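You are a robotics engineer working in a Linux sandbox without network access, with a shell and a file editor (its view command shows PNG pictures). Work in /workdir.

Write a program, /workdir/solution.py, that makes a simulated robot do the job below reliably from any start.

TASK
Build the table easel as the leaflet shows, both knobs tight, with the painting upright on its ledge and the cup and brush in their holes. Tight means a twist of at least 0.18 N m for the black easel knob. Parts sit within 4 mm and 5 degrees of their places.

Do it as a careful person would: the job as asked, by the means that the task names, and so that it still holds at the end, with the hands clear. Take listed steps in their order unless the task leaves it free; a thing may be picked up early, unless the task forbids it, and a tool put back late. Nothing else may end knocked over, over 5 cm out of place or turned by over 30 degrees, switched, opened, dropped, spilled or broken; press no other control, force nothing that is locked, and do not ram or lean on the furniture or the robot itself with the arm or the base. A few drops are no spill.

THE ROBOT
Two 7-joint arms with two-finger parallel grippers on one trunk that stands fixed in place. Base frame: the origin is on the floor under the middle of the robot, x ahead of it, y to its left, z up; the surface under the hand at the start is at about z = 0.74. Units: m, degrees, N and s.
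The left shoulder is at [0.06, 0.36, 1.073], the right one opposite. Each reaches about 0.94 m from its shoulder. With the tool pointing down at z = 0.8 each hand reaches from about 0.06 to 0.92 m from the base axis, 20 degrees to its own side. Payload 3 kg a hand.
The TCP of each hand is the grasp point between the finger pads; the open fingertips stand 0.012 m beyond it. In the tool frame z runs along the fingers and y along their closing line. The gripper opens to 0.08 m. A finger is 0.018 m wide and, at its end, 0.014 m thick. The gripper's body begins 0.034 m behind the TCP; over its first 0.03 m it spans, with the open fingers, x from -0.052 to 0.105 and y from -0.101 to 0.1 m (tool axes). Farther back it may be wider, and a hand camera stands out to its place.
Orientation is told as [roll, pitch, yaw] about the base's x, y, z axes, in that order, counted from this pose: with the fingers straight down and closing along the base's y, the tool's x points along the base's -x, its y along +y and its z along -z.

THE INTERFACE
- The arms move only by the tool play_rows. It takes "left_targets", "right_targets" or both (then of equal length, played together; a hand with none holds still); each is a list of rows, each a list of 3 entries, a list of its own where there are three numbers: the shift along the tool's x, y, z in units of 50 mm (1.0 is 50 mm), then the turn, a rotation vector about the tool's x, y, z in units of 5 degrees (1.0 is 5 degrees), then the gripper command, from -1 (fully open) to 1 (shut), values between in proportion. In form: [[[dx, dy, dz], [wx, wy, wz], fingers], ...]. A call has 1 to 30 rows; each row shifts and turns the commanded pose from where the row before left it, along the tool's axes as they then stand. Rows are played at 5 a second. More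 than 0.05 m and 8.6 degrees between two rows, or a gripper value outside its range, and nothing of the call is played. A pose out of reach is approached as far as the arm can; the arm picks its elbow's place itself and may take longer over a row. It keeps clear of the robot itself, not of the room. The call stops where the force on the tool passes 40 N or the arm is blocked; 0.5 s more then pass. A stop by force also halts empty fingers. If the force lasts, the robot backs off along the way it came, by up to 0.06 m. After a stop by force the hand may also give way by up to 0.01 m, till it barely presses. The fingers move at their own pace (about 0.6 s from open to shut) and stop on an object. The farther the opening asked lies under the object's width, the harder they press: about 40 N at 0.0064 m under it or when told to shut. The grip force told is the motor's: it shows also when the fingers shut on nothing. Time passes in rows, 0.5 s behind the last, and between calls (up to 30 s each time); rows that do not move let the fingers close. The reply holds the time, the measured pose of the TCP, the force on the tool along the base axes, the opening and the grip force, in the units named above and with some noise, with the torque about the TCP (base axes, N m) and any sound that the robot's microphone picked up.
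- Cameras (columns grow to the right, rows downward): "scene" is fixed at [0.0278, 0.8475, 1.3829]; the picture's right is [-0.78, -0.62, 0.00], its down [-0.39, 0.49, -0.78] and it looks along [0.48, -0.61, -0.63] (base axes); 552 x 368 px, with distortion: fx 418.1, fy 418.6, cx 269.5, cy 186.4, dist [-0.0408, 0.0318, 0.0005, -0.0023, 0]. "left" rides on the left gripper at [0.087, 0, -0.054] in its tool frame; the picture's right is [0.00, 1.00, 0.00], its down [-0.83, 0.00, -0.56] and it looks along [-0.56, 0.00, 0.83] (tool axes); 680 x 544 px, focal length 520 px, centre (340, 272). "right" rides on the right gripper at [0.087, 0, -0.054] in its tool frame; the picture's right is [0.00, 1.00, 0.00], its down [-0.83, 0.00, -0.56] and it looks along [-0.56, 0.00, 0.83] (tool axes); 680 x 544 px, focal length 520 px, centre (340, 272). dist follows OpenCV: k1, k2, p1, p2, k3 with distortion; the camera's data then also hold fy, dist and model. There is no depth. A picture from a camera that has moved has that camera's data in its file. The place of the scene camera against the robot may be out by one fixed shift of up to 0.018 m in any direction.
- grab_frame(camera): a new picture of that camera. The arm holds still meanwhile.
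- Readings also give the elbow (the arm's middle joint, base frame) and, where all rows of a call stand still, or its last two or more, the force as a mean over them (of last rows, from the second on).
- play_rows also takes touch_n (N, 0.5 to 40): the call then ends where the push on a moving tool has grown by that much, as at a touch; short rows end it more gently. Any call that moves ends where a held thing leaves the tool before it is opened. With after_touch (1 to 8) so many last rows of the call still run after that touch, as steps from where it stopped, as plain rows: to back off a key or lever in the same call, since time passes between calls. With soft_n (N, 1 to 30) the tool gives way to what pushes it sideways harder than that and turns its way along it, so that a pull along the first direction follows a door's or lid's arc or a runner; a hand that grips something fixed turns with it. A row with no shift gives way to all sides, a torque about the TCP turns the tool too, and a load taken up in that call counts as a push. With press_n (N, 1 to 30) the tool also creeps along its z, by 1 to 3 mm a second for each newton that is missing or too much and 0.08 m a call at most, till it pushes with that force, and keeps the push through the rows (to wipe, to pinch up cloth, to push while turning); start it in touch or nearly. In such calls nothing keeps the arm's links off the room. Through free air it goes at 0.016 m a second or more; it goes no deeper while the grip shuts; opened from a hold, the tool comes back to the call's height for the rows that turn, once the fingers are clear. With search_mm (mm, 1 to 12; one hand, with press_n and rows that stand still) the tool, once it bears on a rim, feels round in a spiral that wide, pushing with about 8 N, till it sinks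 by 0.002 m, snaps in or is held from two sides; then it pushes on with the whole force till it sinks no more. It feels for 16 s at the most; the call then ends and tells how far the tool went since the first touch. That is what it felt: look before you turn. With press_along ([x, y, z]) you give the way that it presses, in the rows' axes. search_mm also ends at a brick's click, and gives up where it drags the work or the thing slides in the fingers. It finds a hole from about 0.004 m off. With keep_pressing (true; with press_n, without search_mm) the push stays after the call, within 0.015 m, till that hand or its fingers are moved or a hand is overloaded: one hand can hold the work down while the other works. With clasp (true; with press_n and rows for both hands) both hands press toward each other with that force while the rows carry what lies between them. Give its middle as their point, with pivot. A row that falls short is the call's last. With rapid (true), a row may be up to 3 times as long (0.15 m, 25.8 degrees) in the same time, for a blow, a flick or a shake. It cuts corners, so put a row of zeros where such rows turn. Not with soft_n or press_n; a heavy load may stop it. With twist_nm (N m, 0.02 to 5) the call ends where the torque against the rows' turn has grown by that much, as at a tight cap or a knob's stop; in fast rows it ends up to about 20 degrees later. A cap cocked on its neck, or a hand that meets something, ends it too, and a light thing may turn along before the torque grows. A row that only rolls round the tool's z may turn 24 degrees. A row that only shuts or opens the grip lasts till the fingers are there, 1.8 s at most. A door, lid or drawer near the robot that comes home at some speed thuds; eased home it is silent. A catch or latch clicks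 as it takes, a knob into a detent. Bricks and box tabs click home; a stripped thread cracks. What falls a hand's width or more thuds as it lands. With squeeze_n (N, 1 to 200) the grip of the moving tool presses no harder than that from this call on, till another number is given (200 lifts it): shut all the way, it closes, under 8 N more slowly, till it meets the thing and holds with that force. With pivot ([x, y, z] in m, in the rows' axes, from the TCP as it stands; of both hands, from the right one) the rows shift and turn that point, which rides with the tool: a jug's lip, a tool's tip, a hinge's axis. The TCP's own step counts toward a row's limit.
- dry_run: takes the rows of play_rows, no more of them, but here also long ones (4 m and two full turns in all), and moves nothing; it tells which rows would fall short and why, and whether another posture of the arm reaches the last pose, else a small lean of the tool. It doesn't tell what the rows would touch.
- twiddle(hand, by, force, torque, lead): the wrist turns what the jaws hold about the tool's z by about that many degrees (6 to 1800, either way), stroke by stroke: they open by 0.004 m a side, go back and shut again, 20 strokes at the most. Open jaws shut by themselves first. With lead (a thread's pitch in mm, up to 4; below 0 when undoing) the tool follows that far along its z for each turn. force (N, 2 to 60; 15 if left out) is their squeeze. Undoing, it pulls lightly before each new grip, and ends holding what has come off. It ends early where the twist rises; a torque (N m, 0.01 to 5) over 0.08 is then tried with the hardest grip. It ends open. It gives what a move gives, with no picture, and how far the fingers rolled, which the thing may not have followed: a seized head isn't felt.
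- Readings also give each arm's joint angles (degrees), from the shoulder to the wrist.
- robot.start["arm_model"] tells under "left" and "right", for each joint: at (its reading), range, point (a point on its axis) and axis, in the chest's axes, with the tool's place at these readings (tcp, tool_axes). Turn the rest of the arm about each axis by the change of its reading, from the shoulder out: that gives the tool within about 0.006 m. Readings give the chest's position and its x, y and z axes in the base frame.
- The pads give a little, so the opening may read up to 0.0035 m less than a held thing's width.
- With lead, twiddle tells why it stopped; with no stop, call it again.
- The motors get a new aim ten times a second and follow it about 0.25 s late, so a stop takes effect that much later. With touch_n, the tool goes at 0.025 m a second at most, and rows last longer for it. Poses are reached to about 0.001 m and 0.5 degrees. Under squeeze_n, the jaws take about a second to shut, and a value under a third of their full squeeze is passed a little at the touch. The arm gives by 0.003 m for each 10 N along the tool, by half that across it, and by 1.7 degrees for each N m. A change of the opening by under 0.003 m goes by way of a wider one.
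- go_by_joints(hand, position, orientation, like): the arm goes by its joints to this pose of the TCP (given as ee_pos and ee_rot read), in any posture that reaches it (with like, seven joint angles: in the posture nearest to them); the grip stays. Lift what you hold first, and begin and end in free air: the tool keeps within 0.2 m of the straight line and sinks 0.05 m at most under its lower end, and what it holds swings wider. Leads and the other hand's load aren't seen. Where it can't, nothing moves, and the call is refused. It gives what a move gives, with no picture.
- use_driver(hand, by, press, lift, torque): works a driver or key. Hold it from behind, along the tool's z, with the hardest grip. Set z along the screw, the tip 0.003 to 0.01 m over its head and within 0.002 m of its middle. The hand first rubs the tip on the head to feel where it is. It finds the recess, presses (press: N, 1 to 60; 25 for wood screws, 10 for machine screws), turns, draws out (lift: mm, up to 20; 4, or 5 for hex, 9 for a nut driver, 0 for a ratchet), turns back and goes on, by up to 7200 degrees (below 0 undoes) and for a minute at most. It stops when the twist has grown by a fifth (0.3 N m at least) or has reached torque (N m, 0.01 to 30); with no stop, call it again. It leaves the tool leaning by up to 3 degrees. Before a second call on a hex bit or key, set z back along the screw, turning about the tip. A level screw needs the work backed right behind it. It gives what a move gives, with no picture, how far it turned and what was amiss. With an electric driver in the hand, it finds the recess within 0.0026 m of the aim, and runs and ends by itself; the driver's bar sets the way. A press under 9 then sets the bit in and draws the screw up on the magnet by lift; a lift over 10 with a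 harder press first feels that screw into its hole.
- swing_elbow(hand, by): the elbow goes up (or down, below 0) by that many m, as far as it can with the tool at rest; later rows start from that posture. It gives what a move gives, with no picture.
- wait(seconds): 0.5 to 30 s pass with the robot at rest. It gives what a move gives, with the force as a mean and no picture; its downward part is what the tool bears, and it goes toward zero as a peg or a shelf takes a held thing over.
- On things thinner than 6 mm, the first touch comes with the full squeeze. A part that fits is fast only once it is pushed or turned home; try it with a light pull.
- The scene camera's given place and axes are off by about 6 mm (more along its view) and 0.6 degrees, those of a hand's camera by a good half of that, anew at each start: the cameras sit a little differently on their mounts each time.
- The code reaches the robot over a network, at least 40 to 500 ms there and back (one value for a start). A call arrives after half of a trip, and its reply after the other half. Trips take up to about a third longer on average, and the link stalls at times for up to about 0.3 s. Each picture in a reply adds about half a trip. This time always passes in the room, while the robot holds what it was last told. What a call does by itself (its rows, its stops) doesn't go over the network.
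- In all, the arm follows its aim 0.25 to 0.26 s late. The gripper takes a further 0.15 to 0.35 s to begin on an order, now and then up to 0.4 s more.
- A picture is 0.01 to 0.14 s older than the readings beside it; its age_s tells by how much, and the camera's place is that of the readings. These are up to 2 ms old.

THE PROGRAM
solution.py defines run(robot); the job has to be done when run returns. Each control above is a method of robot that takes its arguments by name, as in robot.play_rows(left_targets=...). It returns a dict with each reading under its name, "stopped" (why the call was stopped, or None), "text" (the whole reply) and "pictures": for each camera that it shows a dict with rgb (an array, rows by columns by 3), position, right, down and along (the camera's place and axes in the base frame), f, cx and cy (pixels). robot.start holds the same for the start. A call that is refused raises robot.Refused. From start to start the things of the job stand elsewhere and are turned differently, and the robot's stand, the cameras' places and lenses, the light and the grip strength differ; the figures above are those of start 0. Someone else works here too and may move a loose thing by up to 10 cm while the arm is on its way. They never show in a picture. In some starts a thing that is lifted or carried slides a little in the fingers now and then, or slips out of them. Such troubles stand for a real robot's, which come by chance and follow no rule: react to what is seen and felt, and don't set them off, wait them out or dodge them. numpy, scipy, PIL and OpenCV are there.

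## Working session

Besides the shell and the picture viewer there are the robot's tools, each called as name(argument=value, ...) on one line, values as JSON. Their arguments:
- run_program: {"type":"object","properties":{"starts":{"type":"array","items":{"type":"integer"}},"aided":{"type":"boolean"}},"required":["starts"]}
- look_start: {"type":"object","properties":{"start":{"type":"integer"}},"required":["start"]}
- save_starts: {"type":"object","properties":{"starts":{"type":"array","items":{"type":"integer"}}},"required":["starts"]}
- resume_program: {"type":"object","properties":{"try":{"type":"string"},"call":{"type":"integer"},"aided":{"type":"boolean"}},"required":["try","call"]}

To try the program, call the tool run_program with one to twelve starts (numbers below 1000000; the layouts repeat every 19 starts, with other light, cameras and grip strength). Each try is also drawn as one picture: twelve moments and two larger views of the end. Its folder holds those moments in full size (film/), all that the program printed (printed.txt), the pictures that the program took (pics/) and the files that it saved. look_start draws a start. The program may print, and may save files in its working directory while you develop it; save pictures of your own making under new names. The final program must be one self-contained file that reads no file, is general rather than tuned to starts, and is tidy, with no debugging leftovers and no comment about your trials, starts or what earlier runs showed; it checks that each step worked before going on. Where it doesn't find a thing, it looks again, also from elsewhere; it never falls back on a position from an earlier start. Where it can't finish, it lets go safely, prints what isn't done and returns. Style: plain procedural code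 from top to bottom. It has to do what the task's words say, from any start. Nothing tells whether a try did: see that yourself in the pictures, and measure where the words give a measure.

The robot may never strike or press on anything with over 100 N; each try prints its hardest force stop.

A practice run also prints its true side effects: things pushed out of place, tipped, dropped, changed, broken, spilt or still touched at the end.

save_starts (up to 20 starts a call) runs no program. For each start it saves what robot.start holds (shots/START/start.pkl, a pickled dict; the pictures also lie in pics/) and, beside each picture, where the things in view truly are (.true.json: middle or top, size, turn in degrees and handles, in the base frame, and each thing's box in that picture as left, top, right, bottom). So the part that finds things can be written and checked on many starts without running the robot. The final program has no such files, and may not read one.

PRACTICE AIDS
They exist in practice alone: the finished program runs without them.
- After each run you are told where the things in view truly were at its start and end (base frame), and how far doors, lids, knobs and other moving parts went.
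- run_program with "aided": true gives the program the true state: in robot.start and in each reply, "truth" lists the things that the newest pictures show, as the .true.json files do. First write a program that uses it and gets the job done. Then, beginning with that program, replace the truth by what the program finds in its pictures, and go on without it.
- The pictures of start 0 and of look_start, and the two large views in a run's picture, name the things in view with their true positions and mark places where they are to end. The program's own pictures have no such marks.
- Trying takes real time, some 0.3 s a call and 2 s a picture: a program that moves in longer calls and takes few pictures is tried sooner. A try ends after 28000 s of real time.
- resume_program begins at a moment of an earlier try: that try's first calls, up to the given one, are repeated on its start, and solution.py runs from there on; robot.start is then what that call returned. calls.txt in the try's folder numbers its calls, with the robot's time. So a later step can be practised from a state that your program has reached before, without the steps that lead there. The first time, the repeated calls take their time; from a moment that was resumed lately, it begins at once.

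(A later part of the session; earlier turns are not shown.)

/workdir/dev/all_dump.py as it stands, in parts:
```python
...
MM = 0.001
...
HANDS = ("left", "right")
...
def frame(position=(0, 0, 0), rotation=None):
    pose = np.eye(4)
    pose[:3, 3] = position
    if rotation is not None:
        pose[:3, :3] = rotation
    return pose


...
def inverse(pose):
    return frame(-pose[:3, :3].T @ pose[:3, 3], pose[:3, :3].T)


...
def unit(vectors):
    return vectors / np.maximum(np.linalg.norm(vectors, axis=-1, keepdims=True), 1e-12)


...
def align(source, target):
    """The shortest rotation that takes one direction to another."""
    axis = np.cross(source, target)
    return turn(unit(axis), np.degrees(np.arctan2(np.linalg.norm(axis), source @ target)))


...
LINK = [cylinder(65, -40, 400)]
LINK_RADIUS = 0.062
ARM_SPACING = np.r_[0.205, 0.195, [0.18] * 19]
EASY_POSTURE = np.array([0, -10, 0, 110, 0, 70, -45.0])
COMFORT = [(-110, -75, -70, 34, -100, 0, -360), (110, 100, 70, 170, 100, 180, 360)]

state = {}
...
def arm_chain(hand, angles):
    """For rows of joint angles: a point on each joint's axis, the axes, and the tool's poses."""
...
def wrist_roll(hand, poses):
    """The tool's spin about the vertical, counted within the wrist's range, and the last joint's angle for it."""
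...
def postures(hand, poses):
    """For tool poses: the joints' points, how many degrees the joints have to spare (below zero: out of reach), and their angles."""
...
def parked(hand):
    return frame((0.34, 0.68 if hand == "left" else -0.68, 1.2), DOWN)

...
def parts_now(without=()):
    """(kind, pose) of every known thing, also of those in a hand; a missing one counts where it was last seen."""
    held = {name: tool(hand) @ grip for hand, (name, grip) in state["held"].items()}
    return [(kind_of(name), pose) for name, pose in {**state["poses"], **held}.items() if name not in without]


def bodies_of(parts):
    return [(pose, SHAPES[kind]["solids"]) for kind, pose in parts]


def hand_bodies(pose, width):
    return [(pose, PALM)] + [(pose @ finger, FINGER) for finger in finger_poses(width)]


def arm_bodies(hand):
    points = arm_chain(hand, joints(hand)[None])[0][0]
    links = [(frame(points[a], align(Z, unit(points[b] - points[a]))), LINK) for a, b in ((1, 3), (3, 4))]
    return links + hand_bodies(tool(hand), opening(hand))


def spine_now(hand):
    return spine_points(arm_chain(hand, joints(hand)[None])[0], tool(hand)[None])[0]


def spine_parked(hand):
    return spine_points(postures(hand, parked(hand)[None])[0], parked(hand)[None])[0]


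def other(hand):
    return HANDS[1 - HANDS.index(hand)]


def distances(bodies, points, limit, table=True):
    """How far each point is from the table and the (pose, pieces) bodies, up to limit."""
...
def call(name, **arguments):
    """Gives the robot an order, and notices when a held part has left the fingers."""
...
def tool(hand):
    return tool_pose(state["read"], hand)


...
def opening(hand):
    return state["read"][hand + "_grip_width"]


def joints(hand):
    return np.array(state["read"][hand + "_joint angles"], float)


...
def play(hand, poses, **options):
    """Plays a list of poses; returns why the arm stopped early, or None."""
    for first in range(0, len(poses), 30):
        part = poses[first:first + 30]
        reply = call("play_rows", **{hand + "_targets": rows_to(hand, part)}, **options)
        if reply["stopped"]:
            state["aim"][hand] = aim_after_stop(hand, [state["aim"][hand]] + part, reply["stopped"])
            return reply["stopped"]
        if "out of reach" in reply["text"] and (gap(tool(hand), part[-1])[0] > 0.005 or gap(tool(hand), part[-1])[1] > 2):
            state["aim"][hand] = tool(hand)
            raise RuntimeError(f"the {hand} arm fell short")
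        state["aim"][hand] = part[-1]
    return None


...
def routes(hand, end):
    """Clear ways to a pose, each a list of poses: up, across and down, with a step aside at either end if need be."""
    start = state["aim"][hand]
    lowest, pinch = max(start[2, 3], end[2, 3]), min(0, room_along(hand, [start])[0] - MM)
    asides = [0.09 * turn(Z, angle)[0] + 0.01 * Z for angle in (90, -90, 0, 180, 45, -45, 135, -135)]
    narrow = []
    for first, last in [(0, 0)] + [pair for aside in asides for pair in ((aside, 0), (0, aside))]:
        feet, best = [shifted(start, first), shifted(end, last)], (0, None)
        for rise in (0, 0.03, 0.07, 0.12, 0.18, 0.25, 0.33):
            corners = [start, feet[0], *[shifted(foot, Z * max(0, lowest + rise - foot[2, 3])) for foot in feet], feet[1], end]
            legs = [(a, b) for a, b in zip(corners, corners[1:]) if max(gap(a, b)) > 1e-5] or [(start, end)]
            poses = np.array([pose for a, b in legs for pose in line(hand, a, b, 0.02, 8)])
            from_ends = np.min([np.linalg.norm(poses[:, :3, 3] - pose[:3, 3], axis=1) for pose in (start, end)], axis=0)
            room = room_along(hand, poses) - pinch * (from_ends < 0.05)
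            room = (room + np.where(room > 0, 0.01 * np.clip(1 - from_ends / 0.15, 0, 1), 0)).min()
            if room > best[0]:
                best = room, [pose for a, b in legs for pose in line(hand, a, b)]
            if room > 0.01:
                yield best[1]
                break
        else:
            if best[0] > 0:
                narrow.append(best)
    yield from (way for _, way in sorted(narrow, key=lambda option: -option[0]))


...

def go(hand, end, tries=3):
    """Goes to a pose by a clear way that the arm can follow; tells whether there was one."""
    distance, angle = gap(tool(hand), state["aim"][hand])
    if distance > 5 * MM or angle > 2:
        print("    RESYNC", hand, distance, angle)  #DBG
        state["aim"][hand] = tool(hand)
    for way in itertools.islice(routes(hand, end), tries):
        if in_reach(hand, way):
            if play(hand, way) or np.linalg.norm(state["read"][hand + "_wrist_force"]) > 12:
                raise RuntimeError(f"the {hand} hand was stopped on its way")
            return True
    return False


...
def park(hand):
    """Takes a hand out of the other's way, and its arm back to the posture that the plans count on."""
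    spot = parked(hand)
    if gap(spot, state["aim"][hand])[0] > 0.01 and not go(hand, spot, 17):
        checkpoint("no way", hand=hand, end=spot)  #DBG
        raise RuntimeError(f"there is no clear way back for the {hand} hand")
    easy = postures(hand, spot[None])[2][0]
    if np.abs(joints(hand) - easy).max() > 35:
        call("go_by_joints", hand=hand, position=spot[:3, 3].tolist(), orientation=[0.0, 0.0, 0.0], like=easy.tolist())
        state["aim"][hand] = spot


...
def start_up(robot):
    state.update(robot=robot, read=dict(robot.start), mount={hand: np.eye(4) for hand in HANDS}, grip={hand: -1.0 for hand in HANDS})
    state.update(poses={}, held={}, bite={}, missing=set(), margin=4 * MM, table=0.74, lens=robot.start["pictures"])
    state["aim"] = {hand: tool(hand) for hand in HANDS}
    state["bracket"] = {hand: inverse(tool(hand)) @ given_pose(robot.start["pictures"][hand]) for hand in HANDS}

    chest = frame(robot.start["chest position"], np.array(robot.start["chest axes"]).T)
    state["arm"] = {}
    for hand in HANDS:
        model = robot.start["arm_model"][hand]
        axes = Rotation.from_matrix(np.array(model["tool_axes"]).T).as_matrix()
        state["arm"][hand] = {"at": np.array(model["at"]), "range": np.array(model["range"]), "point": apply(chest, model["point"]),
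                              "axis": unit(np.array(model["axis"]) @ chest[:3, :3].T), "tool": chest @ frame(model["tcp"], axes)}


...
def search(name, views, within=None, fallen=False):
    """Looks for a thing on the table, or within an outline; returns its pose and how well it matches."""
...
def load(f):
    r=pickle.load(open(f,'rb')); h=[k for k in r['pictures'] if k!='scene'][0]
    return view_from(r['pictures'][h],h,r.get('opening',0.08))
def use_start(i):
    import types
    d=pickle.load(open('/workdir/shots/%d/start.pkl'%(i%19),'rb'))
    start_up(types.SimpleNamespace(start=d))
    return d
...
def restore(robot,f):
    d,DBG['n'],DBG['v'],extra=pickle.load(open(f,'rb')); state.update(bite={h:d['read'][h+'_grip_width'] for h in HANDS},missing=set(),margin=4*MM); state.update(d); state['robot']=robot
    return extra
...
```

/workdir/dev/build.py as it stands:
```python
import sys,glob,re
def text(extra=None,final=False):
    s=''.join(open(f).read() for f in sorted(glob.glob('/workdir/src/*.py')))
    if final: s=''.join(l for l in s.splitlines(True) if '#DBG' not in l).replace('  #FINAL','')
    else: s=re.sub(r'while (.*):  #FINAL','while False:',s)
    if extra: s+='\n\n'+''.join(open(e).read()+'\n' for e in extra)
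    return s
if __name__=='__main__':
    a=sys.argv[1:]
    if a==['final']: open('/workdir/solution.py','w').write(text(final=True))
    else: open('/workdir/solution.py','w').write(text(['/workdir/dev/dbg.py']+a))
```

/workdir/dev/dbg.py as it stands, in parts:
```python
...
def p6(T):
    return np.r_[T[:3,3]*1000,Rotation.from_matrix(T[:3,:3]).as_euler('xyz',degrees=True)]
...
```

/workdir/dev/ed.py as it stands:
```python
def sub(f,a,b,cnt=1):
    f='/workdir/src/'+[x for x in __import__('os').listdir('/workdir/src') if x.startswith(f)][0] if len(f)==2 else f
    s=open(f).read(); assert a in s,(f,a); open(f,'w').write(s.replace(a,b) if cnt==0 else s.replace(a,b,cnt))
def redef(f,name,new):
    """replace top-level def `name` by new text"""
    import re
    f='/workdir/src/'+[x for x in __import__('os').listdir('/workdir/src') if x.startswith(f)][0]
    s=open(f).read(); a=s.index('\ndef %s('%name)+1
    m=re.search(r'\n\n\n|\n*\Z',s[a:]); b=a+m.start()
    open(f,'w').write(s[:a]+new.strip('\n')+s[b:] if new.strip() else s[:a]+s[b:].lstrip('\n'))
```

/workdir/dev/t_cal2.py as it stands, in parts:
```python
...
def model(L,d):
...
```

```bash
cd /workdir; cat dev/ed.py dev/t_arm.py dev/t_plan.py dev/lay.py dev/env.py; cat dev/dbg.py
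```

```text
def sub(f,a,b,cnt=1):
    f='/workdir/src/'+[x for x in __import__('os').listdir('/workdir/src') if x.startswith(f)][0] if len(f)==2 else f
    s=open(f).read(); assert a in s,(f,a); open(f,'w').write(s.replace(a,b) if cnt==0 else s.replace(a,b,cnt))
def redef(f,name,new):
    """replace top-level def `name` by new text"""
    import re
    f='/workdir/src/'+[x for x in __import__('os').listdir('/workdir/src') if x.startswith(f)][0]
    s=open(f).read(); a=s.index('\ndef %s('%name)+1
    m=re.search(r'\n\n\n|\n*\Z',s[a:]); b=a+m.start()
    open(f,'w').write(s[:a]+new.strip('\n')+s[b:] if new.strip() else s[:a]+s[b:].lstrip('\n'))
from env import *
import os
def bulge(hand,q,sgn):
    pts,axes,tl=arm_chain(hand,q)
    back=unit(pts[:,3]-pts[:,4]); z=axes[:,4]*np.sign((axes[:,4]*back).sum(1))[:,None]
    return np.stack([pts[:,4]+sgn*axes[:,5]*a+z*b for a,b in ((.075,0),(.06,.07),(.035,.14))],1),pts,tl
use_start(0)
for h in HANDS: print(h,arm_chain(h,EASY_POSTURE[None])[1][0].round(2).tolist())
R=[]
for f in sorted(glob.glob('/workdir/runs/04[45]*/texts.txt')):
    T=open(f).read().split('## ')[1:]
    cs=sorted(glob.glob(os.path.dirname(f)+'/c*.pkl')); cn=np.array([int(c[-8:-4]) for c in cs])
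    if not cs: continue
    groups={}
    for t in T:
        n=int(t.split('\n')[0]); k=np.searchsorted(cn,n,'right')-1
        if k<0: continue
        for hand in HANDS:
            m=re.search(hand+r'_joint angles: (.*)',t)
            if m:
                g=groups.setdefault((k,hand),[]); q=eval(m[1])
                if not g or np.abs(np.array(g[-1][1])-q).max()>0.5 or 'leant' in t: g.append((n,q,(hand+' forearm leant') in t))
    for (k,hand),g in groups.items():
        restore(None,cs[k]); state['held']={}
        B=bodies_of(parts_named([n for n in state['poses'] if n in PLACES or n in ('leaflet','painting','brush')]))
        q=np.array([x[1] for x in g]); b1,pts,tl=bulge(hand,q,1); b2=bulge(hand,q,-1)[0]
        pp,_,qq=postures(hand,tl); n1=bulge(hand,qq,1)[0]; n2=bulge(hand,qq,-1)[0]
        D=lambda p:distances(B,p,0.3,False).min(1)*1e3
        for r in zip(g,D(b1),D(b2),D(n1),D(n2),D(spine_points(pts,tl)[:,5:17]),pts[:,3]-pp[:,3],np.linalg.norm(b1-n1,axis=2).max(1)*1e3): R.append((f[14:-10],hand,*r))
pickle.dump(R,open('/tmp/R.pkl','wb'))
for hand in HANDS:
    S=[r for r in R if r[1]==hand]
    print(hand,len(S),'elbow err pct',np.percentile([np.linalg.norm(r[8])*1e3 for r in S],[50,75,90,97,99]).round(),'bulge err',np.percentile([r[9] for r in S],[50,75,90,97,99]).round())
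    for j,nm in ((3,'+y'),(4,'-y'),(7,'spine')):
        print('  free',nm,sorted([(round(r[j]),r[0][-2:],r[2][0]) for r in S if not r[2][2]])[:8])
    seen=set()
    for r in S:
        if r[2][2] and (r[0],r[2][0]//10) not in seen: seen.add((r[0],r[2][0]//10)); print('  touch',r[0],r[2][0],'+y %.0f -y %.0f nominal %.0f %.0f spine %.0f'%r[3:8],(r[8]*1e3).round())
from lay import *
def tl(P): return np.degrees(np.arccos(np.clip(-P[2,2],-1,1)))
def aside(n):
    c,name,hand,grip,s,e,spot=plan_aside([n])
    if np.isfinite(c): print('  aside',n,hand,'%.1f'%c,p6(P[n])[:2],'->',p6(spot)[:3]); P[n]=spot
    else: print('  aside FAIL',n)
for i in map(int,sys.argv[1:]):
    P=setup(i); t=time.time()
    print('start',i,p6(P['base'])[[0,1,5]].round())
    for _ in range(3):
        push=best_push()
        if push is None: break
        for n in push[3]: aside(n)
        P['base']=shifted(P['base'],push[2]); print('  push',push[0],push[2]*1000,'%.1f'%awkwardness(P['base']),'%.0f s'%(time.time()-t))
    for n in ['ledge','rail']+small_things():
        if crowded(n): aside(n)
    steps=list(PLACES); steps[:2]=sorted(steps[:2], key=lambda goal: -(state["poses"]["base"] @ PLACES[goal]["pose"])[:2, 3] @ (1, 0.5))
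    for goal in steps:
        k=kind_of(goal); out=''; first=0; worst=0
        for leg in range(3):
            names=[n for n in P if kind_of(n)==k and n not in PLACES]
            c,name,hand,grip,s,e,spot=plan(names,goal)
            if not np.isfinite(c): out+=' FAIL ends '+str({h:round(min(r[0] for r in DBG['ends'][h]),1) for h in HANDS})+str([{h:round(min(r[0] for r in st[h]),1) for h in HANDS} for st in DBG['starts'].values()]).replace('np.float64',''); name=names[0]; break
            first=c if leg==0 else first; worst=max(worst,s[0],e[0])
            g=grip['tool']; out+=' | %.1f %s %s@%s w%.0f pick %.1f/t%.0f put %.1f/t%.0f%s'%(c,hand[0],name[-1],(g[:3,3]*1000).round().astype(int),grip['width']*1000,s[0],tl(s[1]),e[0],tl(e[1]),' drop%.0f'%(e[3]*1000) if e[3] else '')
            if spot is None: break
            P[name]=spot; out+=' STAND'*int(k=='upright' and spot[2,2]>0.9)
        del P[name]; P[goal]=P['base']@PLACES[goal]['pose']
        print('  %-9s'%goal[:9],out.replace('np.float64','')) if (len(sys.argv)<3 or 'FAIL' in out or 'STAND' in out or first>6.5 or worst>3.4 or (k=='rail' and first>1)) else 0
    print('  %.0f s'%(time.time()-t))
from env import *
def setup(i,upto=None):
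    use_start(i); state['poses'],_,state['top']=pickle.load(open(f'found{i}.pkl','rb'))
    P=state['poses']
    for n,p in P.items():
        k=kind_of(n); low=apply(p,SHAPES[k]['corners'])[:,2].min()
        lv=[0.74] if k in('base','small_tray','long_tray','leaflet') else [0.746] if k in('slat','brace','peg','brush','painting') else [0.752] if k=='upright' else [0.74,0.746,0.752]
        if k in('knob','cup'): p[:3,:3]=np.eye(3); low=p[2,3]
        p[2,3]+=min(lv,key=lambda z:abs(z-(low-0.002)))-low
    for g in PLACES if upto else []:
        if g==upto: break
        k=kind_of(g)
        if k!=kind_of(upto): del P[[n for n in P if kind_of(n)==k and n not in PLACES][0]]
        P[g]=P['base']@PLACES[g]['pose']
    return P
def why(name):
    kind=kind_of(name); bodies=bodies_of(parts_now([name])); pose=state['poses'][name]
    for g in usable_grips(kind):
        T=spins_of(kind,pose)@g['tool']; T=T[np.isfinite(tilt_cost(T))]
        if not len(T): continue
        f=finger_room(T,g['width']+0.012,bodies); p=palm_room(T,bodies); a={h:arm_room(h,T,bodies,spine_parked(other(h))) for h in HANDS}
        k=np.minimum(np.minimum(f*4,p),np.maximum(*a.values())).argmax()
        print(p6(g['tool']).round(),'f %.1f p %.1f'%(f[k]*1e3,p[k]*1e3),*['%s %.1f (%.0f)'%(h,a[h][k]*1e3,postures(h,T[k][None])[1][0]) for h in HANDS],'max',f.max().round(4),p.max().round(4),max(x.max() for x in a.values()).round(4))
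import sys,re,glob,time; sys.path.insert(0,'/workdir/dev')
import build
exec(compile(build.text(['/workdir/dev/dbg.py']),'/workdir/dev/all_dump.py','exec'))
open('/workdir/dev/all_dump.py','w').write(build.text(['/workdir/dev/dbg.py']))
import pickle
import warnings; warnings.simplefilter("ignore")
np.set_printoptions(precision=2,suppress=True,linewidth=200)
def load(f):
    r=pickle.load(open(f,'rb')); h=[k for k in r['pictures'] if k!='scene'][0]
    return view_from(r['pictures'][h],h,r.get('opening',0.08))
def use_start(i):
    import types
    d=pickle.load(open('/workdir/shots/%d/start.pkl'%(i%19),'rb'))
    start_up(types.SimpleNamespace(start=d))
    return d
def draw(view,parts,others=(),z=2,crop=False,pad=25,size=None,fingers=False):
    im=view['rgb'][...,::-1].astype(np.uint8)
    px=project(view,visible_edges(view,parts,others)[0])[0] if parts else np.zeros((0,2))
    x0=y0=0
    if crop and len(px):
        c=(px.min(0)+px.max(0))/2; s=int((px.max(0)-px.min(0)).max()+2*pad); s=min(s,680)
        x0,y0=int(c[0]-s/2),int(c[1]-s/2)
        im=cv2.warpAffine(im,np.float32([[1,0,-x0],[0,1,-y0]]),(s,s)); z=(size or 480)/s
    im=cv2.resize(im,None,fx=z,fy=z,interpolation=cv2.INTER_CUBIC)
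    for p in px: cv2.circle(im,tuple(int(round(v*16)) for v in ((p-(x0,y0)+0.5)*z-0.5)),14,(255,255,0),-1,cv2.LINE_AA,4)
    if fingers:
        for pose,pieces,g in view['screens'][:2]+view['screens'][4:]:
            for pc in pieces:
                for a,b in pc['edges']:
                    q=(project(view,apply(pose,[a,b]))[0]-(x0,y0)+0.5)*z
                    cv2.line(im,tuple(q[0].astype(int).tolist()),tuple(q[1].astype(int).tolist()),(255,0,255),1)
    if crop: im=cv2.resize(im,(size or 480,size or 480))
    return np.ascontiguousarray(im[::-1,::-1])
def sheet(ims,cols,out):
    ims=list(ims)
    while len(ims)%cols: ims.append(ims[0]*0)
    cv2.imwrite(out,np.vstack([np.hstack(ims[i:i+cols]) for i in range(0,len(ims),cols)]))
def p6(T):
    return np.r_[T[:3,3]*1000,Rotation.from_matrix(T[:3,:3]).as_euler('xyz',degrees=True)]
import ctypes,builtins
cv2.setNumThreads(1)
    for _f in ('scipy_openblas_set_num_threads64_','scipy_openblas_set_num_threads','openblas_set_num_threads'):
        try: getattr(ctypes.CDLL(_l),_f)(1)
        except Exception: pass
def quiet():
    def pr(*a,**k):
        if 'file' in k: return builtins.print(*a,**k)
        with open('dev.txt','a') as f: builtins.print(*a,**k,file=f)
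        if a and str(a[0]).startswith(('Not done','The easel','Stopped','GAVE')): builtins.print(*a,**k)
    globals()['print']=pr
import time; DBG={'n':0,'v':0,'t0':time.time()}
def note_call(name,arguments,reply):
    DBG['n']+=1
    r=state['read']
    with open('log.txt','a') as f:
        a={k:(len(v) if k.endswith('targets') else v) for k,v in arguments.items()}
        f.write('%d %s %s -> %s\n'%(DBG['n'],name,a,reply.get('stopped')))
        for h in HANDS:
            if h+'_targets' in arguments or arguments.get('hand')==h:
                f.write('    %s %s F%s T%s w%.1f g%.0f q%s\n'%(h,np.array(r[h+'_ee_pos'])*1000,r[h+'_ee_rot'],r[h+'_wrist_force'],r[h+'_wrist_torque'],r[h+'_grip_width']*1000,r[h+'_gripper_force'],r[h+'_joint angles']) if 0 else '    %s %s %s F%s T%s w%.1f g%.0f q%s\n'%(h,np.array(r[h+'_ee_pos'])*1000,r[h+'_ee_rot'],r[h+'_wrist_force'],r[h+'_wrist_torque'],r[h+'_grip_width']*1000,r[h+'_gripper_force'],r[h+'_joint angles']))
    with open('texts.txt','a') as f: f.write('## %d\n%s\n'%(DBG['n'],reply.get('text')))
def keep_view(view):
    DBG['v']+=1; view['id']=DBG['v']
    d={k:v for k,v in view.items() if k not in('rgb','light')}; d['rgb']=view['rgb'].astype(np.uint8); d['bracket']=state['bracket']; d['mount']=dict(state['mount']); d['call']=DBG['n']
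    d['poses']=dict(state['poses']); d['held']=dict(state['held']); d['read']={k:v for k,v in state['read'].items() if k not in ('pictures','text','arm_model')}
    pickle.dump(d,open('v%03d.pkl'%DBG['v'],'wb'))
def loadv(f,mount=False):
    d=pickle.load(open(f,'rb')); d['light']=light_of(d['rgb']); state['bracket']=d['bracket']
    if mount: state['mount']=dict(d['mount'])
    d.setdefault('size',(680,544)); d.setdefault('screens',[(d['tool']@p,FINGER,1.5*MM) for p in finger_poses(d['opening'])])
    return d
def truth_of(i):
    import json
    th={}
    for c in ['scene','left','right']:
        for t in json.load(open(f'/workdir/shots/{i%19}/pics/000_{c}.true.json'))['things']: th[(t['name'],tuple(t['centre']))]=t
    names={'easel base':'base','easel upright':'upright','easel brace':'brace','red ledge peg':'peg','easel ledge':'ledge','easel slat':'slat','easel top rail':'rail','flower painting':'painting','teal dipper':'cup','purple brush':'brush','black easel knob':'knob'}
    return [(names[t['name']],np.array(t['centre']),t['yaw'],t['tilt']) for t in th.values()]
def note_fit(views):
    for v in views:
        im=draw(v,parts_now(),z=1.5); cv2.imwrite('f%03d.jpg'%v['id'],im)
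        pickle.dump({'given':v['given'],'poses':dict(state['poses']),'held':dict(state['held']),'parts':parts_now()},open('f%03d.pkl'%v['id'],'wb'))
def checkpoint(label,**extra):
    d={k:v for k,v in state.items() if k not in('robot',)}; d['read']={k:v for k,v in d['read'].items() if k!='pictures'}
    pickle.dump((d,DBG['n'],DBG['v'],extra),open('c%04d.pkl'%DBG['n'],'wb')); import time
    print('== call %d %s t=%.0f cpu=%.0f real=%.0f rss=%d'%(DBG['n'],label,state['read']['clock'],time.process_time(),time.time()-DBG['t0'],__import__('resource').getrusage(0).ru_maxrss//1000))
def restore(robot,f):
    d,DBG['n'],DBG['v'],extra=pickle.load(open(f,'rb')); state.update(bite={h:d['read'][h+'_grip_width'] for h in HANDS},missing=set(),margin=4*MM); state.update(d); state['robot']=robot
    return extra
def status(tag,hand):
    r=state['read']; rel=inverse(state['poses']['base'])
    print('   ',tag,p6(rel@tool(hand)@state['held'][hand][1]) if hand in state['held'] else '','F',rel[:3,:3]@r[hand+'_wrist_force'],'T',rel[:3,:3]@r[hand+'_wrist_torque'],'w%.1f'%(opening(hand)/MM),'STOP' if r.get('stopped') else '',*[l for l in r['text'].split('\n') if 'sound' in l or 'hear' in l or 'search' in l])
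TN={'easel base':'base','easel upright':'upright','easel brace':'brace','red ledge peg':'peg','easel ledge':'ledge','easel slat':'slat','easel top rail':'rail','flower painting':'painting','teal dipper':'cup','purple brush':'brush','black easel knob':'knob'}
def true_state(goal):
    tr=state['read'].get('truth')
    if not tr: return
    tr=tr['things'] if isinstance(tr,dict) else tr
    b=[t for t in tr if t['name']=='easel base']
    B=frame(np.array(b[0]['centre'])-0.013*Z,turn(Z,b[0]['yaw'])) if b else state['poses']['base']
    want=apply(PLACES[goal]['pose'],SHAPES[kind_of(goal)]['middle'])
    c=[(np.linalg.norm(apply(inverse(B),t['centre'])-want),k) for k,t in enumerate(tr) if TN.get(t['name'])==kind_of(goal)]
    if c: t=tr[min(c)[1]]; print('    TRUE',goal,(apply(inverse(B),t['centre'])-want)*1000,'yaw',wrap(t['yaw']-yaw_of(B[:3,0])),'tilt',t['tilt'],'base err',p6(inverse(B)@state['poses']['base'])[[0,1,5]])
def note_dry(hand,reply):
    DBG['n']+=1
    with open('log.txt','a') as f: f.write('%d dry %s %s\n'%(DBG['n'],hand,reply['text']))
    if 'short' in reply['text']: print('    DRY',DBG['n'],reply['text'][:170])
def tz(kind):
    tr=state['read'].get('truth') or []; tr=tr['things'] if isinstance(tr,dict) else tr
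    return [(t['centre'],t['yaw'],t['tilt']) for t in tr if TN.get(t['name'])==kind]
def dev_skip(goal,skipped):
    print('GAVE UP',goal); skipped.append(goal); DBG['troubles']=[]
    for hand in list(state['held']): set_aside(hand)
    back_off()
def load_error(hand,goal,tr):
    B=state['poses']['base']; out=[]
    for kind,p in [(kind_of(goal),load_pose(hand))]+[(kind_of(g),state['poses'][g]) for g in PLACES[goal]['on'] or ['base']]:
        m=apply(p,SHAPES[kind]['middle']); c=[(m-t['centre'])@B[:3,:3]*1000 for t in tr if TN.get(t['name'])==kind]
        e=min(c,key=np.linalg.norm) if c else np.full(3,np.nan); out.append(e if np.linalg.norm(e)<40 else np.full(3,np.nan))
    return out
def true_load(hand,goal):
    tr=state['read'].get('truth') or []; tr=tr['things'] if isinstance(tr,dict) else tr
    if tr: print('    ERR',goal,*[e.round(1) for e in load_error(hand,goal,tr)])
```

```bash
cd /workdir; for s in 38 39 40 41 42 43 44 45 46 47 48 49; do echo "== $s"; grep -E "^[a-zA-Z]" runs/045_start$s/dev.txt | cut -c1-110 | head -30; done
```

```text
== 38
peg left: the peg does not go in
peg left: the peg does not go in
peg right: the peg does not go in
peg right: the peg does not go in
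Not done: peg right, ledge placed, slat low, slat middle, slat high, rail placed, knob left, peg left, knob ri
== 39
upright right: the upright slipped out of the fingers
ledge placed: the ledge slipped out of the fingers
ledge placed: the ledge slipped out of the fingers
peg right: there is no clear way for the left hand
peg right: there is no clear way for the left hand
peg right: there is no clear way for the left hand
peg right: there is no clear way for the left hand
Not done: peg right, knob right, peg left, painting placed, brush placed, cup placed
== 40
peg left: the peg does not go in
brush placed: the brush does not sit in its place
The easel is built.
== 41
upright left: the upright does not go in
upright left: the upright does not go in
upright left: the upright does not go in
upright left: the upright does not go in
Not done: upright left, upright right, brace left, brace right, peg left, peg right, ledge placed, slat low, s
== 42
The easel is built.
== 43
ledge placed: the ledge slipped out of the fingers
slat low: the slat slipped out of the fingers
knob right: the knob is not where it was
painting placed: the painting is not where it was
painting placed: no grip suits the painting
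painting placed: no grip suits the painting
painting placed: no grip suits the painting
painting placed: no grip suits the painting
GAVE UP painting placed
Not done: painting placed
== 44
upright right: the upright slipped out of the fingers
brace left: the brace slipped out of the fingers
brace right: the brace is not where it was
brace right: no brace is to be found
brace right: no brace is to be found
GAVE UP brace right
ledge placed: the left hand was stopped on its way
ledge placed: the base is not where it was
ledge placed: the base is not where it was
ledge placed: the base is not where it was
ledge placed: the base is not where it was
Not done: ledge placed, slat low, slat middle, slat high, rail placed, knob left, peg left, peg right, knob ri
== 45
slat middle: the slat is not where it was
slat middle: the slat is not where it was
slat middle: the slat slipped out of the fingers
slat middle: the slat is not where it was
slat middle: no grip suits the slat
slat middle: the slat is not where it was
slat middle: no grip suits the slat
GAVE UP slat middle
slat high: no grip suits the slat
slat high: no grip suits the slat
slat high: no grip suits the slat
slat high: no grip suits the slat
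GAVE UP slat high
rail placed: the rail does not go in
rail placed: the rail does not go in
rail placed: the rail does not go in
rail placed: the rail does not go in
Not done: rail placed, knob left, peg left, peg right, knob right, painting placed, brush placed, cup placed, 
== 46
knob right: the knob slipped out of the fingers
knob right: no knob is to be found
knob right: the knob is not where it was
knob right: the knob is not where it was
knob right: no grip suits the knob
knob right: no grip suits the knob
knob right: no grip suits the knob
GAVE UP knob right
Not done: knob right
== 47
The easel is built.
== 48
peg right: the peg slipped out of the fingers
slat middle: the slat is not where it was
slat high: the right hand was stopped on its way
peg right: there is no clear way for the left hand
peg right: there is no clear way for the left hand
Stopped: there is no clear way back for the left hand
The easel is built.
== 49
The easel is built.
```

```bash
cd /workdir/dev; export OMP_NUM_THREADS=1 OPENBLAS_NUM_THREADS=1; time python3 t_arm.py 2>&1 | cut -c1-260; grep -h -B1 -A12 "swing_elbow" ../runs/*/log.txt | head -20; ls ../runs | tail -30 | tr '\n' ' '; df -h /workdir | tail -1
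```

```text
left [[0.0, 0.0, -1.0], [-0.0, 1.0, 0.0], [0.17, 0.0, -0.98], [-0.0, 1.0, 0.0], [-0.98, -0.0, 0.17], [-0.0, 1.0, 0.0], [-0.17, -0.0, 0.98]]
right [[0.0, 0.0, 1.0], [-0.0, 1.0, 0.0], [-0.17, -0.0, 0.98], [-0.0, 1.0, 0.0], [0.98, 0.0, -0.17], [-0.0, 1.0, -0.0], [0.17, 0.0, -0.98]]
left 5699 elbow err pct [ 29.  64. 132. 219. 280.] bulge err [ 18.  39.  79. 130. 163.]
  free +y [(29, '42', 414), (29, '44', 453), (30, '44', 455), (31, '44', 452), (32, '42', 413), (33, '48', 132), (34, '48', 131), (37, '31', 403)]
  free -y [(36, '47', 397), (41, '29', 354), (47, '48', 842), (48, '24', 935), (49, '24', 934), (49, '47', 838), (50, '29', 351), (50, '29', 357)]
  free spine [(32, '24', 934), (32, '24', 935), (40, '43', 330), (47, '43', 329), (50, '45', 414), (51, '30', 120), (52, '24', 938), (52, '30', 119)]
  touch 044_start29 353 +y 118 -y 44 nominal 116 43 spine 69 [ 3.  4. -1.]
  touch 044_start29 660 +y 122 -y 35 nominal 129 38 spine 91 [-17. -20.   1.]
  touch 044_start29 756 +y 84 -y 30 nominal 106 47 spine 85 [-28. -37.   2.]
  touch 044_start29 760 +y 84 -y 29 nominal 107 46 spine 79 [-29. -38.   2.]
  touch 045_start43 879 +y 129 -y 35 nominal 222 95 spine 101 [ -23. -191.  -71.]
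  touch 045_start43 880 +y 132 -y 38 nominal 222 92 spine 101 [ -24. -191.  -70.]
  touch 045_start47 398 +y 155 -y 35 nominal 178 53 spine 109 [ -1. -56.  -6.]
  touch 045_start47 400 +y 157 -y 38 nominal 180 56 spine 111 [ -1. -56.  -6.]
  touch 045_start47 842 +y 149 -y 40 nominal 169 50 spine 108 [ -0. -43.  -3.]
  touch 045_start47 850 +y 165 -y 50 nominal 169 50 spine 105 [ -0. -41.  -3.]
  touch 045_start48 817 +y 120 -y 35 nominal 128 38 spine 93 [-17. -21.   1.]
  touch 045_start48 846 +y 108 -y 23 nominal 127 35 spine 69 [-67. -78. -12.]
  touch 045_start48 850 +y 106 -y 23 nominal 127 33 spine 68 [-66. -76. -11.]
  touch 045_start48 963 +y 94 -y 38 nominal 107 48 spine 83 [-16. -22.   2.]
  touch 045_start48 970 +y 107 -y 50 nominal 107 50 spine 84 [-16. -21.   2.]
right 4340 elbow err pct [ 37.  78. 138. 210. 268.] bulge err [ 23.  50.  88. 129. 164.]
  free +y [(40, '48', 499), (44, '48', 498), (46, '34', 553), (47, '48', 496), (48, '48', 502), (49, '29', 638), (51, '42', 312), (52, '29', 640)]
  free -y [(31, '24', 729), (32, '24', 728), (34, '24', 313), (35, '24', 312), (36, '22', 516), (37, '22', 517), (39, '24', 307), (39, '24', 308)]
  free spine [(64, '37', 221), (66, '34', 637), (67, '24', 312), (67, '24', 313), (67, '37', 218), (68, '24', 308), (68, '34', 642), (68, '34', 643)]
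  touch 044_start29 429 +y 46 -y 126 nominal 46 135 spine 94 [ 21. -35.  -8.]
  touch 044_start29 430 +y 46 -y 126 nominal 46 135 spine 94 [ 21. -35.  -8.]
  touch 045_start48 912 +y 54 -y 139 nominal 66 153 spine 75 [-47.  77.  -7.]
041_start3 041_start5 041_start7 041_start8 042_start0 043_start17 044_start19 044_start22 044_start23 044_start24 044_start25 044_start28 044_start29 044_start30 044_start31 044_start33 044_start34 044_start37 045_start38 045_start39 045_start40 045_start41 045_start42 045_start43 045_start44 045_start45 045_start46 045_start47 045_start48 045_start49 /dev/vda        252G   13G   69G  16% /
real	0m14.446s
user	0m13.042s
sys	0m0.865s
```

```bash
cd /workdir/dev; cat > t_elb.py <<'E'
from env import *
import os
R=[]
for d in sorted(glob.glob('/workdir/runs/04[45]*/')):
    cs=sorted(glob.glob(d+'c*.pkl'))
    if not cs: continue
    restore(None,cs[0]); arm=state['arm']
    T=open(d+'texts.txt').read().split('## ')[1:]; L={int(l.split()[0]):l for l in open(d+'log.txt') if l[0].isdigit()}
    last={}
    for t in T:
        n=int(t.split('\n')[0])
        for hand in HANDS:
            m=re.search(hand+r'_joint angles: (.*)',t)
            if not m: continue
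            q=np.array(eval(m[1]))
            mm=re.search(hand+r"_targets': (\d+)",L[n])
            if mm and hand in last: R.append((hand,arm[hand],last[hand],q,int(mm[1]),d[-12:-1],n))
            last[hand]=q
pickle.dump(R,open('/tmp/E.pkl','wb')); print(len(R))
E
python3 t_elb.py; cat > t_elb2.py <<'E'
from env import *
R=pickle.load(open('/tmp/E.pkl','rb')); use_start(0)
def follow(hand,q,goal,pullgain,q0,W,steps=12):
    P0=arm_chain(hand,q)[2]; q=q.copy()
    rv=Rotation.from_matrix(goal[:,:3,:3]@P0[:,:3,:3].transpose(0,2,1)).as_rotvec()
    for k in list(range(1,steps+1))+[steps]*2:
        t=k/steps; pos=P0[:,:3,3]+t*(goal[:,:3,3]-P0[:,:3,3]); rot=Rotation.from_rotvec(rv*t).as_matrix()@P0[:,:3,:3]
        points,axes,tools=arm_chain(hand,q); points=points[:,:7]
        tw=Rotation.from_matrix(rot@tools[:,:3,:3].transpose(0,2,1)).as_rotvec()
        miss=np.hstack([pos-tools[:,:3,3],0.3*tw])
        rates=np.concatenate([np.cross(axes,tools[:,None,:3,3]-points),0.3*axes],axis=2)*W[:,None]
        pull=np.radians(q0-q)*pullgain/steps/W
        wanted=miss-np.einsum('njk,nj->nk',rates,pull)
        ch=pull+(rates@np.linalg.solve(rates.transpose(0,2,1)@rates+1e-5*np.eye(6),wanted[...,None]))[...,0]
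        q=q+np.degrees(ch*W)
    return q
for hand in HANDS:
    S=[r for r in R if r[0]==hand]; q0=np.array([r[2] for r in S]); q1=np.array([r[3] for r in S]); n=np.array([r[4] for r in S])
    p0,_,T0=arm_chain(hand,q0); p1,_,T1=arm_chain(hand,q1)
    big=(np.linalg.norm(T0[:,:3,3]-T1[:,:3,3],axis=1)>0.12)&(np.abs(q1-q0)[:,6]<150)
    still=(np.linalg.norm(T0[:,:3,3]-T1[:,:3,3],axis=1)<0.004)&(np.abs(q1-q0)[:,6]<2)
    print(hand,big.sum(),'still drift',np.percentile(np.linalg.norm(p1[still,3]-p0[still,3],axis=1)*1e3,[50,90,99]))
    E=lambda q:np.percentile(np.linalg.norm(arm_chain(hand,q)[0][:,3]-p1[big,3],axis=1)*1e3,[50,75,90,97]).round()
    print(' nominal',E(postures(hand,T1[big])[2]))
    for g in (0,0.1,0.3,1):
        print(' minnorm',g,E(follow(hand,q0[big],T1[big],g*np.array([1,1,1,1,1,1,0]),EASY_POSTURE,np.ones(7))))
    for g in (0.005,0.02):
        print(' per row',g,E(follow(hand,q0[big],T1[big],g*n[big,None]*np.array([1,1,1,1,1,1,0]),EASY_POSTURE,np.ones(7))))
    for W in ([1,1,1,1,1,1,3],[1,1,1,1,2,2,2],[2,2,2,2,1,1,1],[1,1,.5,1,1,1,1],[.5,1,1,1,1,1,1]):
        print(' W',W,E(follow(hand,q0[big],T1[big],0,EASY_POSTURE,np.array(W,float))))
E
python3 t_elb2.py
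```

```text
16575
left 1498 still drift [0.62 1.8  4.41]
 nominal [ 25.  55. 119. 226.]
 minnorm 0 [  4.  10.  26. 159.]
 minnorm 0.1 [  6.  13.  30. 163.]
 minnorm 0.3 [  9.  20.  48. 158.]
 minnorm 1 [ 18.  40.  88. 204.]
 per row 0.005 [  5.  11.  26. 157.]
 per row 0.02 [  8.  19.  44. 153.]
 W [1, 1, 1, 1, 1, 1, 3] [  7.  21.  49. 120.]
 W [1, 1, 1, 1, 2, 2, 2] [  8.  21.  42. 114.]
 W [2, 2, 2, 2, 1, 1, 1] [ 27.  59. 133. 285.]
 W [1, 1, 0.5, 1, 1, 1, 1] [ 12.  33.  70. 155.]
 W [0.5, 1, 1, 1, 1, 1, 1] [ 19.  42.  66. 159.]
right 1327 still drift [0.61 1.8  4.71]
 nominal [ 30.  71. 138. 223.]
 minnorm 0 [  5.  17.  60. 376.]
 minnorm 0.1 [  8.  18.  60. 374.]
 minnorm 0.3 [ 11.  29.  69. 332.]
 minnorm 1 [ 19.  49. 103. 280.]
 per row 0.005 [  6.  16.  57. 359.]
 per row 0.02 [ 10.  25.  66. 324.]
 W [1, 1, 1, 1, 1, 1, 3] [ 10.  29.  61. 191.]
 W [1, 1, 1, 1, 2, 2, 2] [ 10.  26.  63. 248.]
 W [2, 2, 2, 2, 1, 1, 1] [ 35.  83. 204. 498.]
 W [1, 1, 0.5, 1, 1, 1, 1] [ 24.  55. 105. 215.]
 W [0.5, 1, 1, 1, 1, 1, 1] [ 33.  57.  93. 335.]
```

```bash
cd /workdir/dev; cat > t_slip.py <<'E'
from env import *
import os
for f in sorted(glob.glob('/workdir/runs/0[34]*/dev.txt')):
    L=open(f).read().split('\n')
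    for i,l in enumerate(L):
        if 'slipped out' in l:
            m=re.search(r'== call (\d+)',L[i+1]) 
            if not m: continue
            n=int(m[1]); log=open(os.path.dirname(f)+'/log.txt').read().split('\n')
            k=[j for j,x in enumerate(log) if x.startswith('%d '%n)]
            if not k: continue
            k=k[-1]
            pos=lambda x:np.array(re.search(r'\[([^\]]*)\]',x)[1].split(),float)
            p=pos(log[k+1]); hand=log[k+1].split()[0]
            j=k; pk=None
            for j in range(k-1,0,-1):
                if log[j].startswith('    '+hand):
                    w=float(re.search(r' w([\d.]+) g(\d+)',log[j])[2])
                    if w<5: pk=pos(log[j]); break
            fl=[x for x in L[i:i+14] if 'find' in x][:1]
            pl=[x for x in L[:i] if 'plan' in x][-1]
            print(f[14:-8],l.split(':')[0],'| up %.0f across %.0f'%(p[2]-pk[2],np.linalg.norm((p-pk)[:2])),'|',fl[0][9:150] if fl else '')
E
python3 t_slip.py
```

```text
041_start2 brace left | up 40 across 1 | brace 1 0.74 [ 432.79 -275.14  760.65   -0.28   -0.53  -89.85] [([0.455, -0.23, 0.77], -90.0, 0), ([0.455, -0.274, 0.77], -90.0, 0)]
044_start22 upright right | up 222 across 69 | upright 2 0.80 [367.96 723.43 757.64 -58.99  86.04 -80.31] [([0.469, 0.685, 0.761], -88.0, 88), ([0.5, 0.323, 0.854], -86.0, 0)]
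044_start22 knob right | up 42 across 1 | knob 2 0.89 [339.88 150.16 740.49   0.43   1.78   0.02] [([0.499, 0.325, 0.963], -136.0, 0)]
044_start24 brush placed | up 33 across 363 | brush 0.45 [ 415.59  110.35  764.6  -149.33   73.07  151.47] [([0.474, 0.044, 0.794], 56.0, 48)]
045_start39 upright right | up 70 across 170 | upright 2 0.85 [515.1  556.13 762.23 -88.11 -89.5  -96.39] [([0.624, 0.606, 0.762], 9.0, 90), ([0.623, 0.547, 0.762], 80.0, 90)]
045_start39 ledge placed | up 236 across 79 | ledge 0.77 [612.59 448.44 751.83  -0.67  -0.04 168.36] [([0.615, 0.46, 0.769], 168.0, 0)]
045_start39 ledge placed | up 234 across 47 | ledge 0.75 [615.32 469.33 752.13  -0.85   0.03 163.46] [([0.618, 0.48, 0.769], 163.0, 0)]
045_start43 ledge placed | up 235 across 212 | ledge 0.76 [473.16 261.62 765.53  -1.12   0.84  90.03] [([0.485, 0.261, 0.782], 90.0, 1)]
045_start43 slat low | up 38 across 1 | slat 1 0.72 [ 532.33 -116.51  746.35    0.06   -0.03   90.04] [([0.532, -0.117, 0.765], -90.0, 0), ([0.576, -0.115, 0.765], -90.0, 0), ([0.62
045_start44 upright right | up 40 across 0 | upright 1 0.83 [ 737.31  345.08  751.31   92.07  -88.19 -175.15] [([0.513, 0.217, 0.854], -87.0, 0), ([0.723, 0.453, 0.75], 97.0, 90)]
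045_start44 brace left | up 14 across 319 | brace 2 0.55 [ 455.43  323.25  745.88  176.84   87.22 -113.27] [([0.163, 0.066, 0.051], -166.0, 90), ([0.505, -0.275, 0.77], -90.0, 0)]
045_start45 slat middle | up 38 across 1 | slat 3 0.68 [666.84 102.56 750.8  101.91   5.01  97.04] [([0.638, 0.136, 0.842], -84.0, 1), ([0.636, 0.142, 0.91], -85.0, 23), ([0.671, -0.11
045_start46 knob right | up 229 across 482 | knob 2 0.36 [575.37 -55.5  742.47  -5.35 -10.77   0.51] [([0.575, 0.238, 0.969], -101.0, 0)]
045_start48 peg right | up 40 across 1 | peg 1 0.76 [ 423.93 -177.09  753.51    9.37   89.93  -79.98] [([0.423, -0.174, 0.753], -179.0, 90), ([0.407, 0.127, 0.802], -1.0, 93)]
```

```bash
cd /workdir; cp -r src src_c8; cd dev; cat > e1.py <<'E'
from ed import *
sub('15','''LINK_RADIUS = 0.062
''','''LINK_RADIUS = 0.06
# The forearm bulges toward the robot's middle: how far aside, and how far back from the wrist.
BULGE = np.array([(0.075, 0), (0.06, 0.07), (0.035, 0.14)])
''')
redef('15','postures','''
def postures(hand, poses, start=None):
    """The joints' angles for tool poses, and how many degrees they have to spare (below zero: out of reach).

    Given start angles, the poses are a path, which the arm follows with the least motion of its joints.
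    """
    low, high = state["arm"][hand]["range"].T
    angles = np.tile(EASY_POSTURE if start is None else start, (len(poses), 1))
    if start is None:
        angles[:, 6] = wrist_roll(hand, poses)[1]
    for round_number in range(24):
        aims = poses if start is None else poses[np.arange(len(poses)) * min(round_number + 1, 21) // 21]
        points, axes, tools = arm_chain(hand, angles)
        twist = Rotation.from_matrix(aims[:, :3, :3] @ tools[:, :3, :3].transpose(0, 2, 1)).as_rotvec()
        miss = np.hstack([aims[:, :3, 3] - tools[:, :3, 3], 0.3 * twist])
        rates = np.concatenate([np.cross(axes, tools[:, None, :3, 3] - points), 0.3 * axes], axis=2)
        pull = np.radians(EASY_POSTURE - angles) * (1, 1, 1, 1, 1, 1, 0) * (0.3 if round_number < 16 and start is None else 0)
        wanted = miss - np.einsum("njk,nj->nk", rates, pull)
        normal = rates.transpose(0, 2, 1) @ rates + 4e-4 * np.eye(6)
        change = pull + (rates @ np.linalg.solve(normal, wanted[..., None]))[..., 0]
        angles = angles + np.degrees(change / np.maximum(1, np.abs(change).max(1, keepdims=True) / 0.35))
    spare = np.minimum(angles - np.maximum(low, COMFORT[0]), np.minimum(high, COMFORT[1]) - angles).min(1)
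    return angles, np.where(np.linalg.norm(miss, axis=1) < MM, spare, -90)
''')
redef('15','spine_points','''
def spine_points(hand, angles):
    """For rows of joint angles: points along the arm from its shoulder to the TCP, and points in the forearm's bulge."""
    points, axes, poses = arm_chain(hand, angles)
    knots = [points[:, 0], points[:, 3], points[:, 4], poses[:, :3, 3] - 0.21 * poses[:, :3, 2], poses[:, :3, 3]]
    runs = [a + share * (b - a) for a, b, count in zip(knots, knots[1:], (5, 9, 2, 4)) for share in np.arange(count) / count]
    ways = np.stack([axes[:, 5], axes[:, 4]], 1) * (-1 if hand == "left" else 1) * [[1], [-1]]
    return np.stack(runs + knots[-1:], 1), points[:, 4:5] + BULGE @ ways
''')
redef('35','arm_bodies','''
def arm_bodies(hand):
    points = arm_chain(hand, joints(hand)[None])[0][0]
    links = [(frame(points[a], align(Z, unit(points[b] - points[a]))), LINK) for a, b in ((1, 3), (3, 4))]
    return links + hand_bodies(tool(hand), opening(hand))
''')
redef('35','spine_now','''
def spine_now(hand):
    return spine_points(hand, joints(hand)[None])[0][0]
''')
redef('35','spine_parked','''
def spine_parked(hand):
    return spine_points(hand, state["home"][hand][None])[0][0]
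''')
redef('35','arm_room','''
def link_room(hand, angles, bodies, limit):
    """For rows of joint angles: the forearm's spare room, and the arm's spine."""
    spine, bulge = spine_points(hand, angles)
    return distances(bodies, np.hstack([spine[:, 5:17], bulge]), limit + LINK_RADIUS).min(1) - LINK_RADIUS, spine


def arm_room(hand, poses, bodies, mate, limit=0.012, passing=False):
    """Spare room of the arm's links at each tool pose, from bodies, from the other arm's spine and from the joints' limits.

    Passing means that the poses are a path from where the arm is; less is asked for there than where the hand has to work.
    """
    reserve, slack = (3, 0.02) if passing else (28, 0)
    angles, spare = postures(hand, poses)
    room, spine = link_room(hand, angles, bodies, 0.15 if passing else limit)
    if passing and room.min() < 0.15 and spare.min() > 0:
        room = link_room(hand, postures(hand, poses, joints(hand))[0], bodies, limit)[0] + 6 * MM
    apart = (np.linalg.norm(spine[:, 5:, None] - mate, axis=-1) - ARM_SPACING).min((1, 2)) + slack
    return np.min([np.minimum(room, limit), 0.014 * (spare / reserve - 1 / 7), apart / 3], axis=0)
''')
sub('40','''    easy = postures(hand, spot[None])[2][0]
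    if np.abs(joints(hand) - easy).max() > 35:
        call("go_by_joints", hand=hand, position=spot[:3, 3].tolist(), orientation=[0.0, 0.0, 0.0], like=easy.tolist())''','''    if np.abs(joints(hand) - state["home"][hand]).max() > 15:
        call("go_by_joints", hand=hand, position=spot[:3, 3].tolist(), orientation=[0.0, 0.0, 0.0], like=state["home"][hand].tolist())''')
sub('40','''"tool": chest @ frame(model["tcp"], axes)}''','''"tool": chest @ frame(model["tcp"], axes)}
    state["home"] = {hand: postures(hand, parked(hand)[None])[0][0] for hand in HANDS}''')
sub('40','''        for rise in (0, 0.03, 0.07, 0.12, 0.18, 0.25, 0.33):
''','''        for rise in [0, 0.03, 0.07, 0.12, 0.18, 0.25, 0.33] + list(-np.arange(0.06, abs(start - end)[2, 3], 0.06)):
''')
sub('40','''def go(hand, end, tries=3):''','''def raise_elbow(hand):
    """The elbow sags as the hand goes about; where the forearm has room, this takes it back up."""
    angles = np.array([joints(hand), postures(hand, tool(hand)[None])[0][0]])
    sag = np.diff(arm_chain(hand, angles)[0][:, 3, 2])[0]
    if sag > 0.008 and link_room(hand, angles, bodies_of(parts_now()) + arm_bodies(other(hand)), 0.05)[0].min() > (0.03, 0.0)[0]:
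        call("swing_elbow", hand=hand, by=float(sag))
        print("    swing %.0f -> %.0f" % (sag / MM, (arm_chain(hand, np.array([angles[1], joints(hand)]))[0][:, 3, 2] @ (1, -1)) / MM), p6(inverse(state["aim"][hand]) @ tool(hand)))  #DBG


def go(hand, end, tries=3):'''.replace('(0.03, 0.0)[0]','0.03'))
sub('40','''        state["aim"][hand] = tool(hand)
    for way in''','''        state["aim"][hand] = tool(hand)
    raise_elbow(hand)
    for way in''')
E
python3 e1.py; grep -n "postures(\|spine_points(" ../src/*.py *.py | grep -v "^all_dump\|^e1\|t_elb\|t_arm" | cut -c1-150
sed -i "s/state.update(d); state\['robot'\]=robot/state.update(d); state['robot']=robot; state['home']={hand: postures(hand, parked(hand)[None])[0][0] for hand in HANDS}/" dbg.py
python3 - <<'E'
from env import *
use_start(0)
for h in HANDS:
    q=state['home'][h][None]; pts,axes,tl=arm_chain(h,q); print(h,q,pts[0,3],pts[0,4]); print(spine_points(h,q)[1])
E
```

```text
../src/15_hand.py:53:def postures(hand, poses, start=None):
../src/15_hand.py:77:def spine_points(hand, angles):
../src/35_room.py:30:    return spine_points(hand, joints(hand)[None])[0][0]
../src/35_room.py:34:    return spine_points(hand, state["home"][hand][None])[0][0]
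../src/35_room.py:82:    spine, bulge = spine_points(hand, angles)
../src/35_room.py:92:    angles, spare = postures(hand, poses)
../src/35_room.py:95:        room = link_room(hand, postures(hand, poses, joints(hand))[0], bodies, limit)[0] + 6 * MM
../src/40_motion.py:128:    angles = np.array([joints(hand), postures(hand, tool(hand)[None])[0][0]])
../src/40_motion.py:245:    state["home"] = {hand: postures(hand, parked(hand)[None])[0][0] for hand in HANDS}
lay.py:23:        print(p6(g['tool']).round(),'f %.1f p %.1f'%(f[k]*1e3,p[k]*1e3),*['%s %.1f (%.0f)'%(h,a[h][k]*1e3,postures(h,T[k][None])[1][0]) for 
t_a.py:14:        pts,axes,tl=arm_chain(hand,q[None]); sp=spine_points(pts,tl)[0]
t_a.py:15:        pp,_,qq=postures(hand,tl); sp2=spine_points(pp,tl)[0]
t_ik.py:6:    pts,sp=postures(hand,P); print(pts[:,3],sp)
t_ik.py:9:P=np.array([posed((x,0.36,0.8)) for x in np.arange(0.76,0.92,0.01)]); print(postures('left',P)[1])
t_ik.py:10:P=np.array([posed((0.6,0.1,0.8),s,Y*20) for s in np.arange(0,360,0.36)]); t=time.time(); print(postures('left',P)[1][::30],time.time()-t)
t_w2.py:8:    points,spare,ang=postures(hand,poses); spine=spine_points(points,poses)
t_way.py:4:    points,spare,ang=postures(hand,poses); spine=spine_points(points,poses)
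left [[-23.13 -26.39 -20.77 124.55  -9.2   80.46 -40.38]] [-0.02  0.36  1.39] [0.27 0.62 1.41]
[[[0.32 0.57 1.41]
  [0.26 0.53 1.42]
  [0.19 0.51 1.43]]]
right [[-23.17 -26.42 -20.8  124.58  -9.22  80.47 -40.39]] [-0.02 -0.36  1.39] [ 0.27 -0.62  1.41]
[[[ 0.32 -0.57  1.41]
  [ 0.26 -0.53  1.42]
  [ 0.19 -0.51  1.43]]]
```

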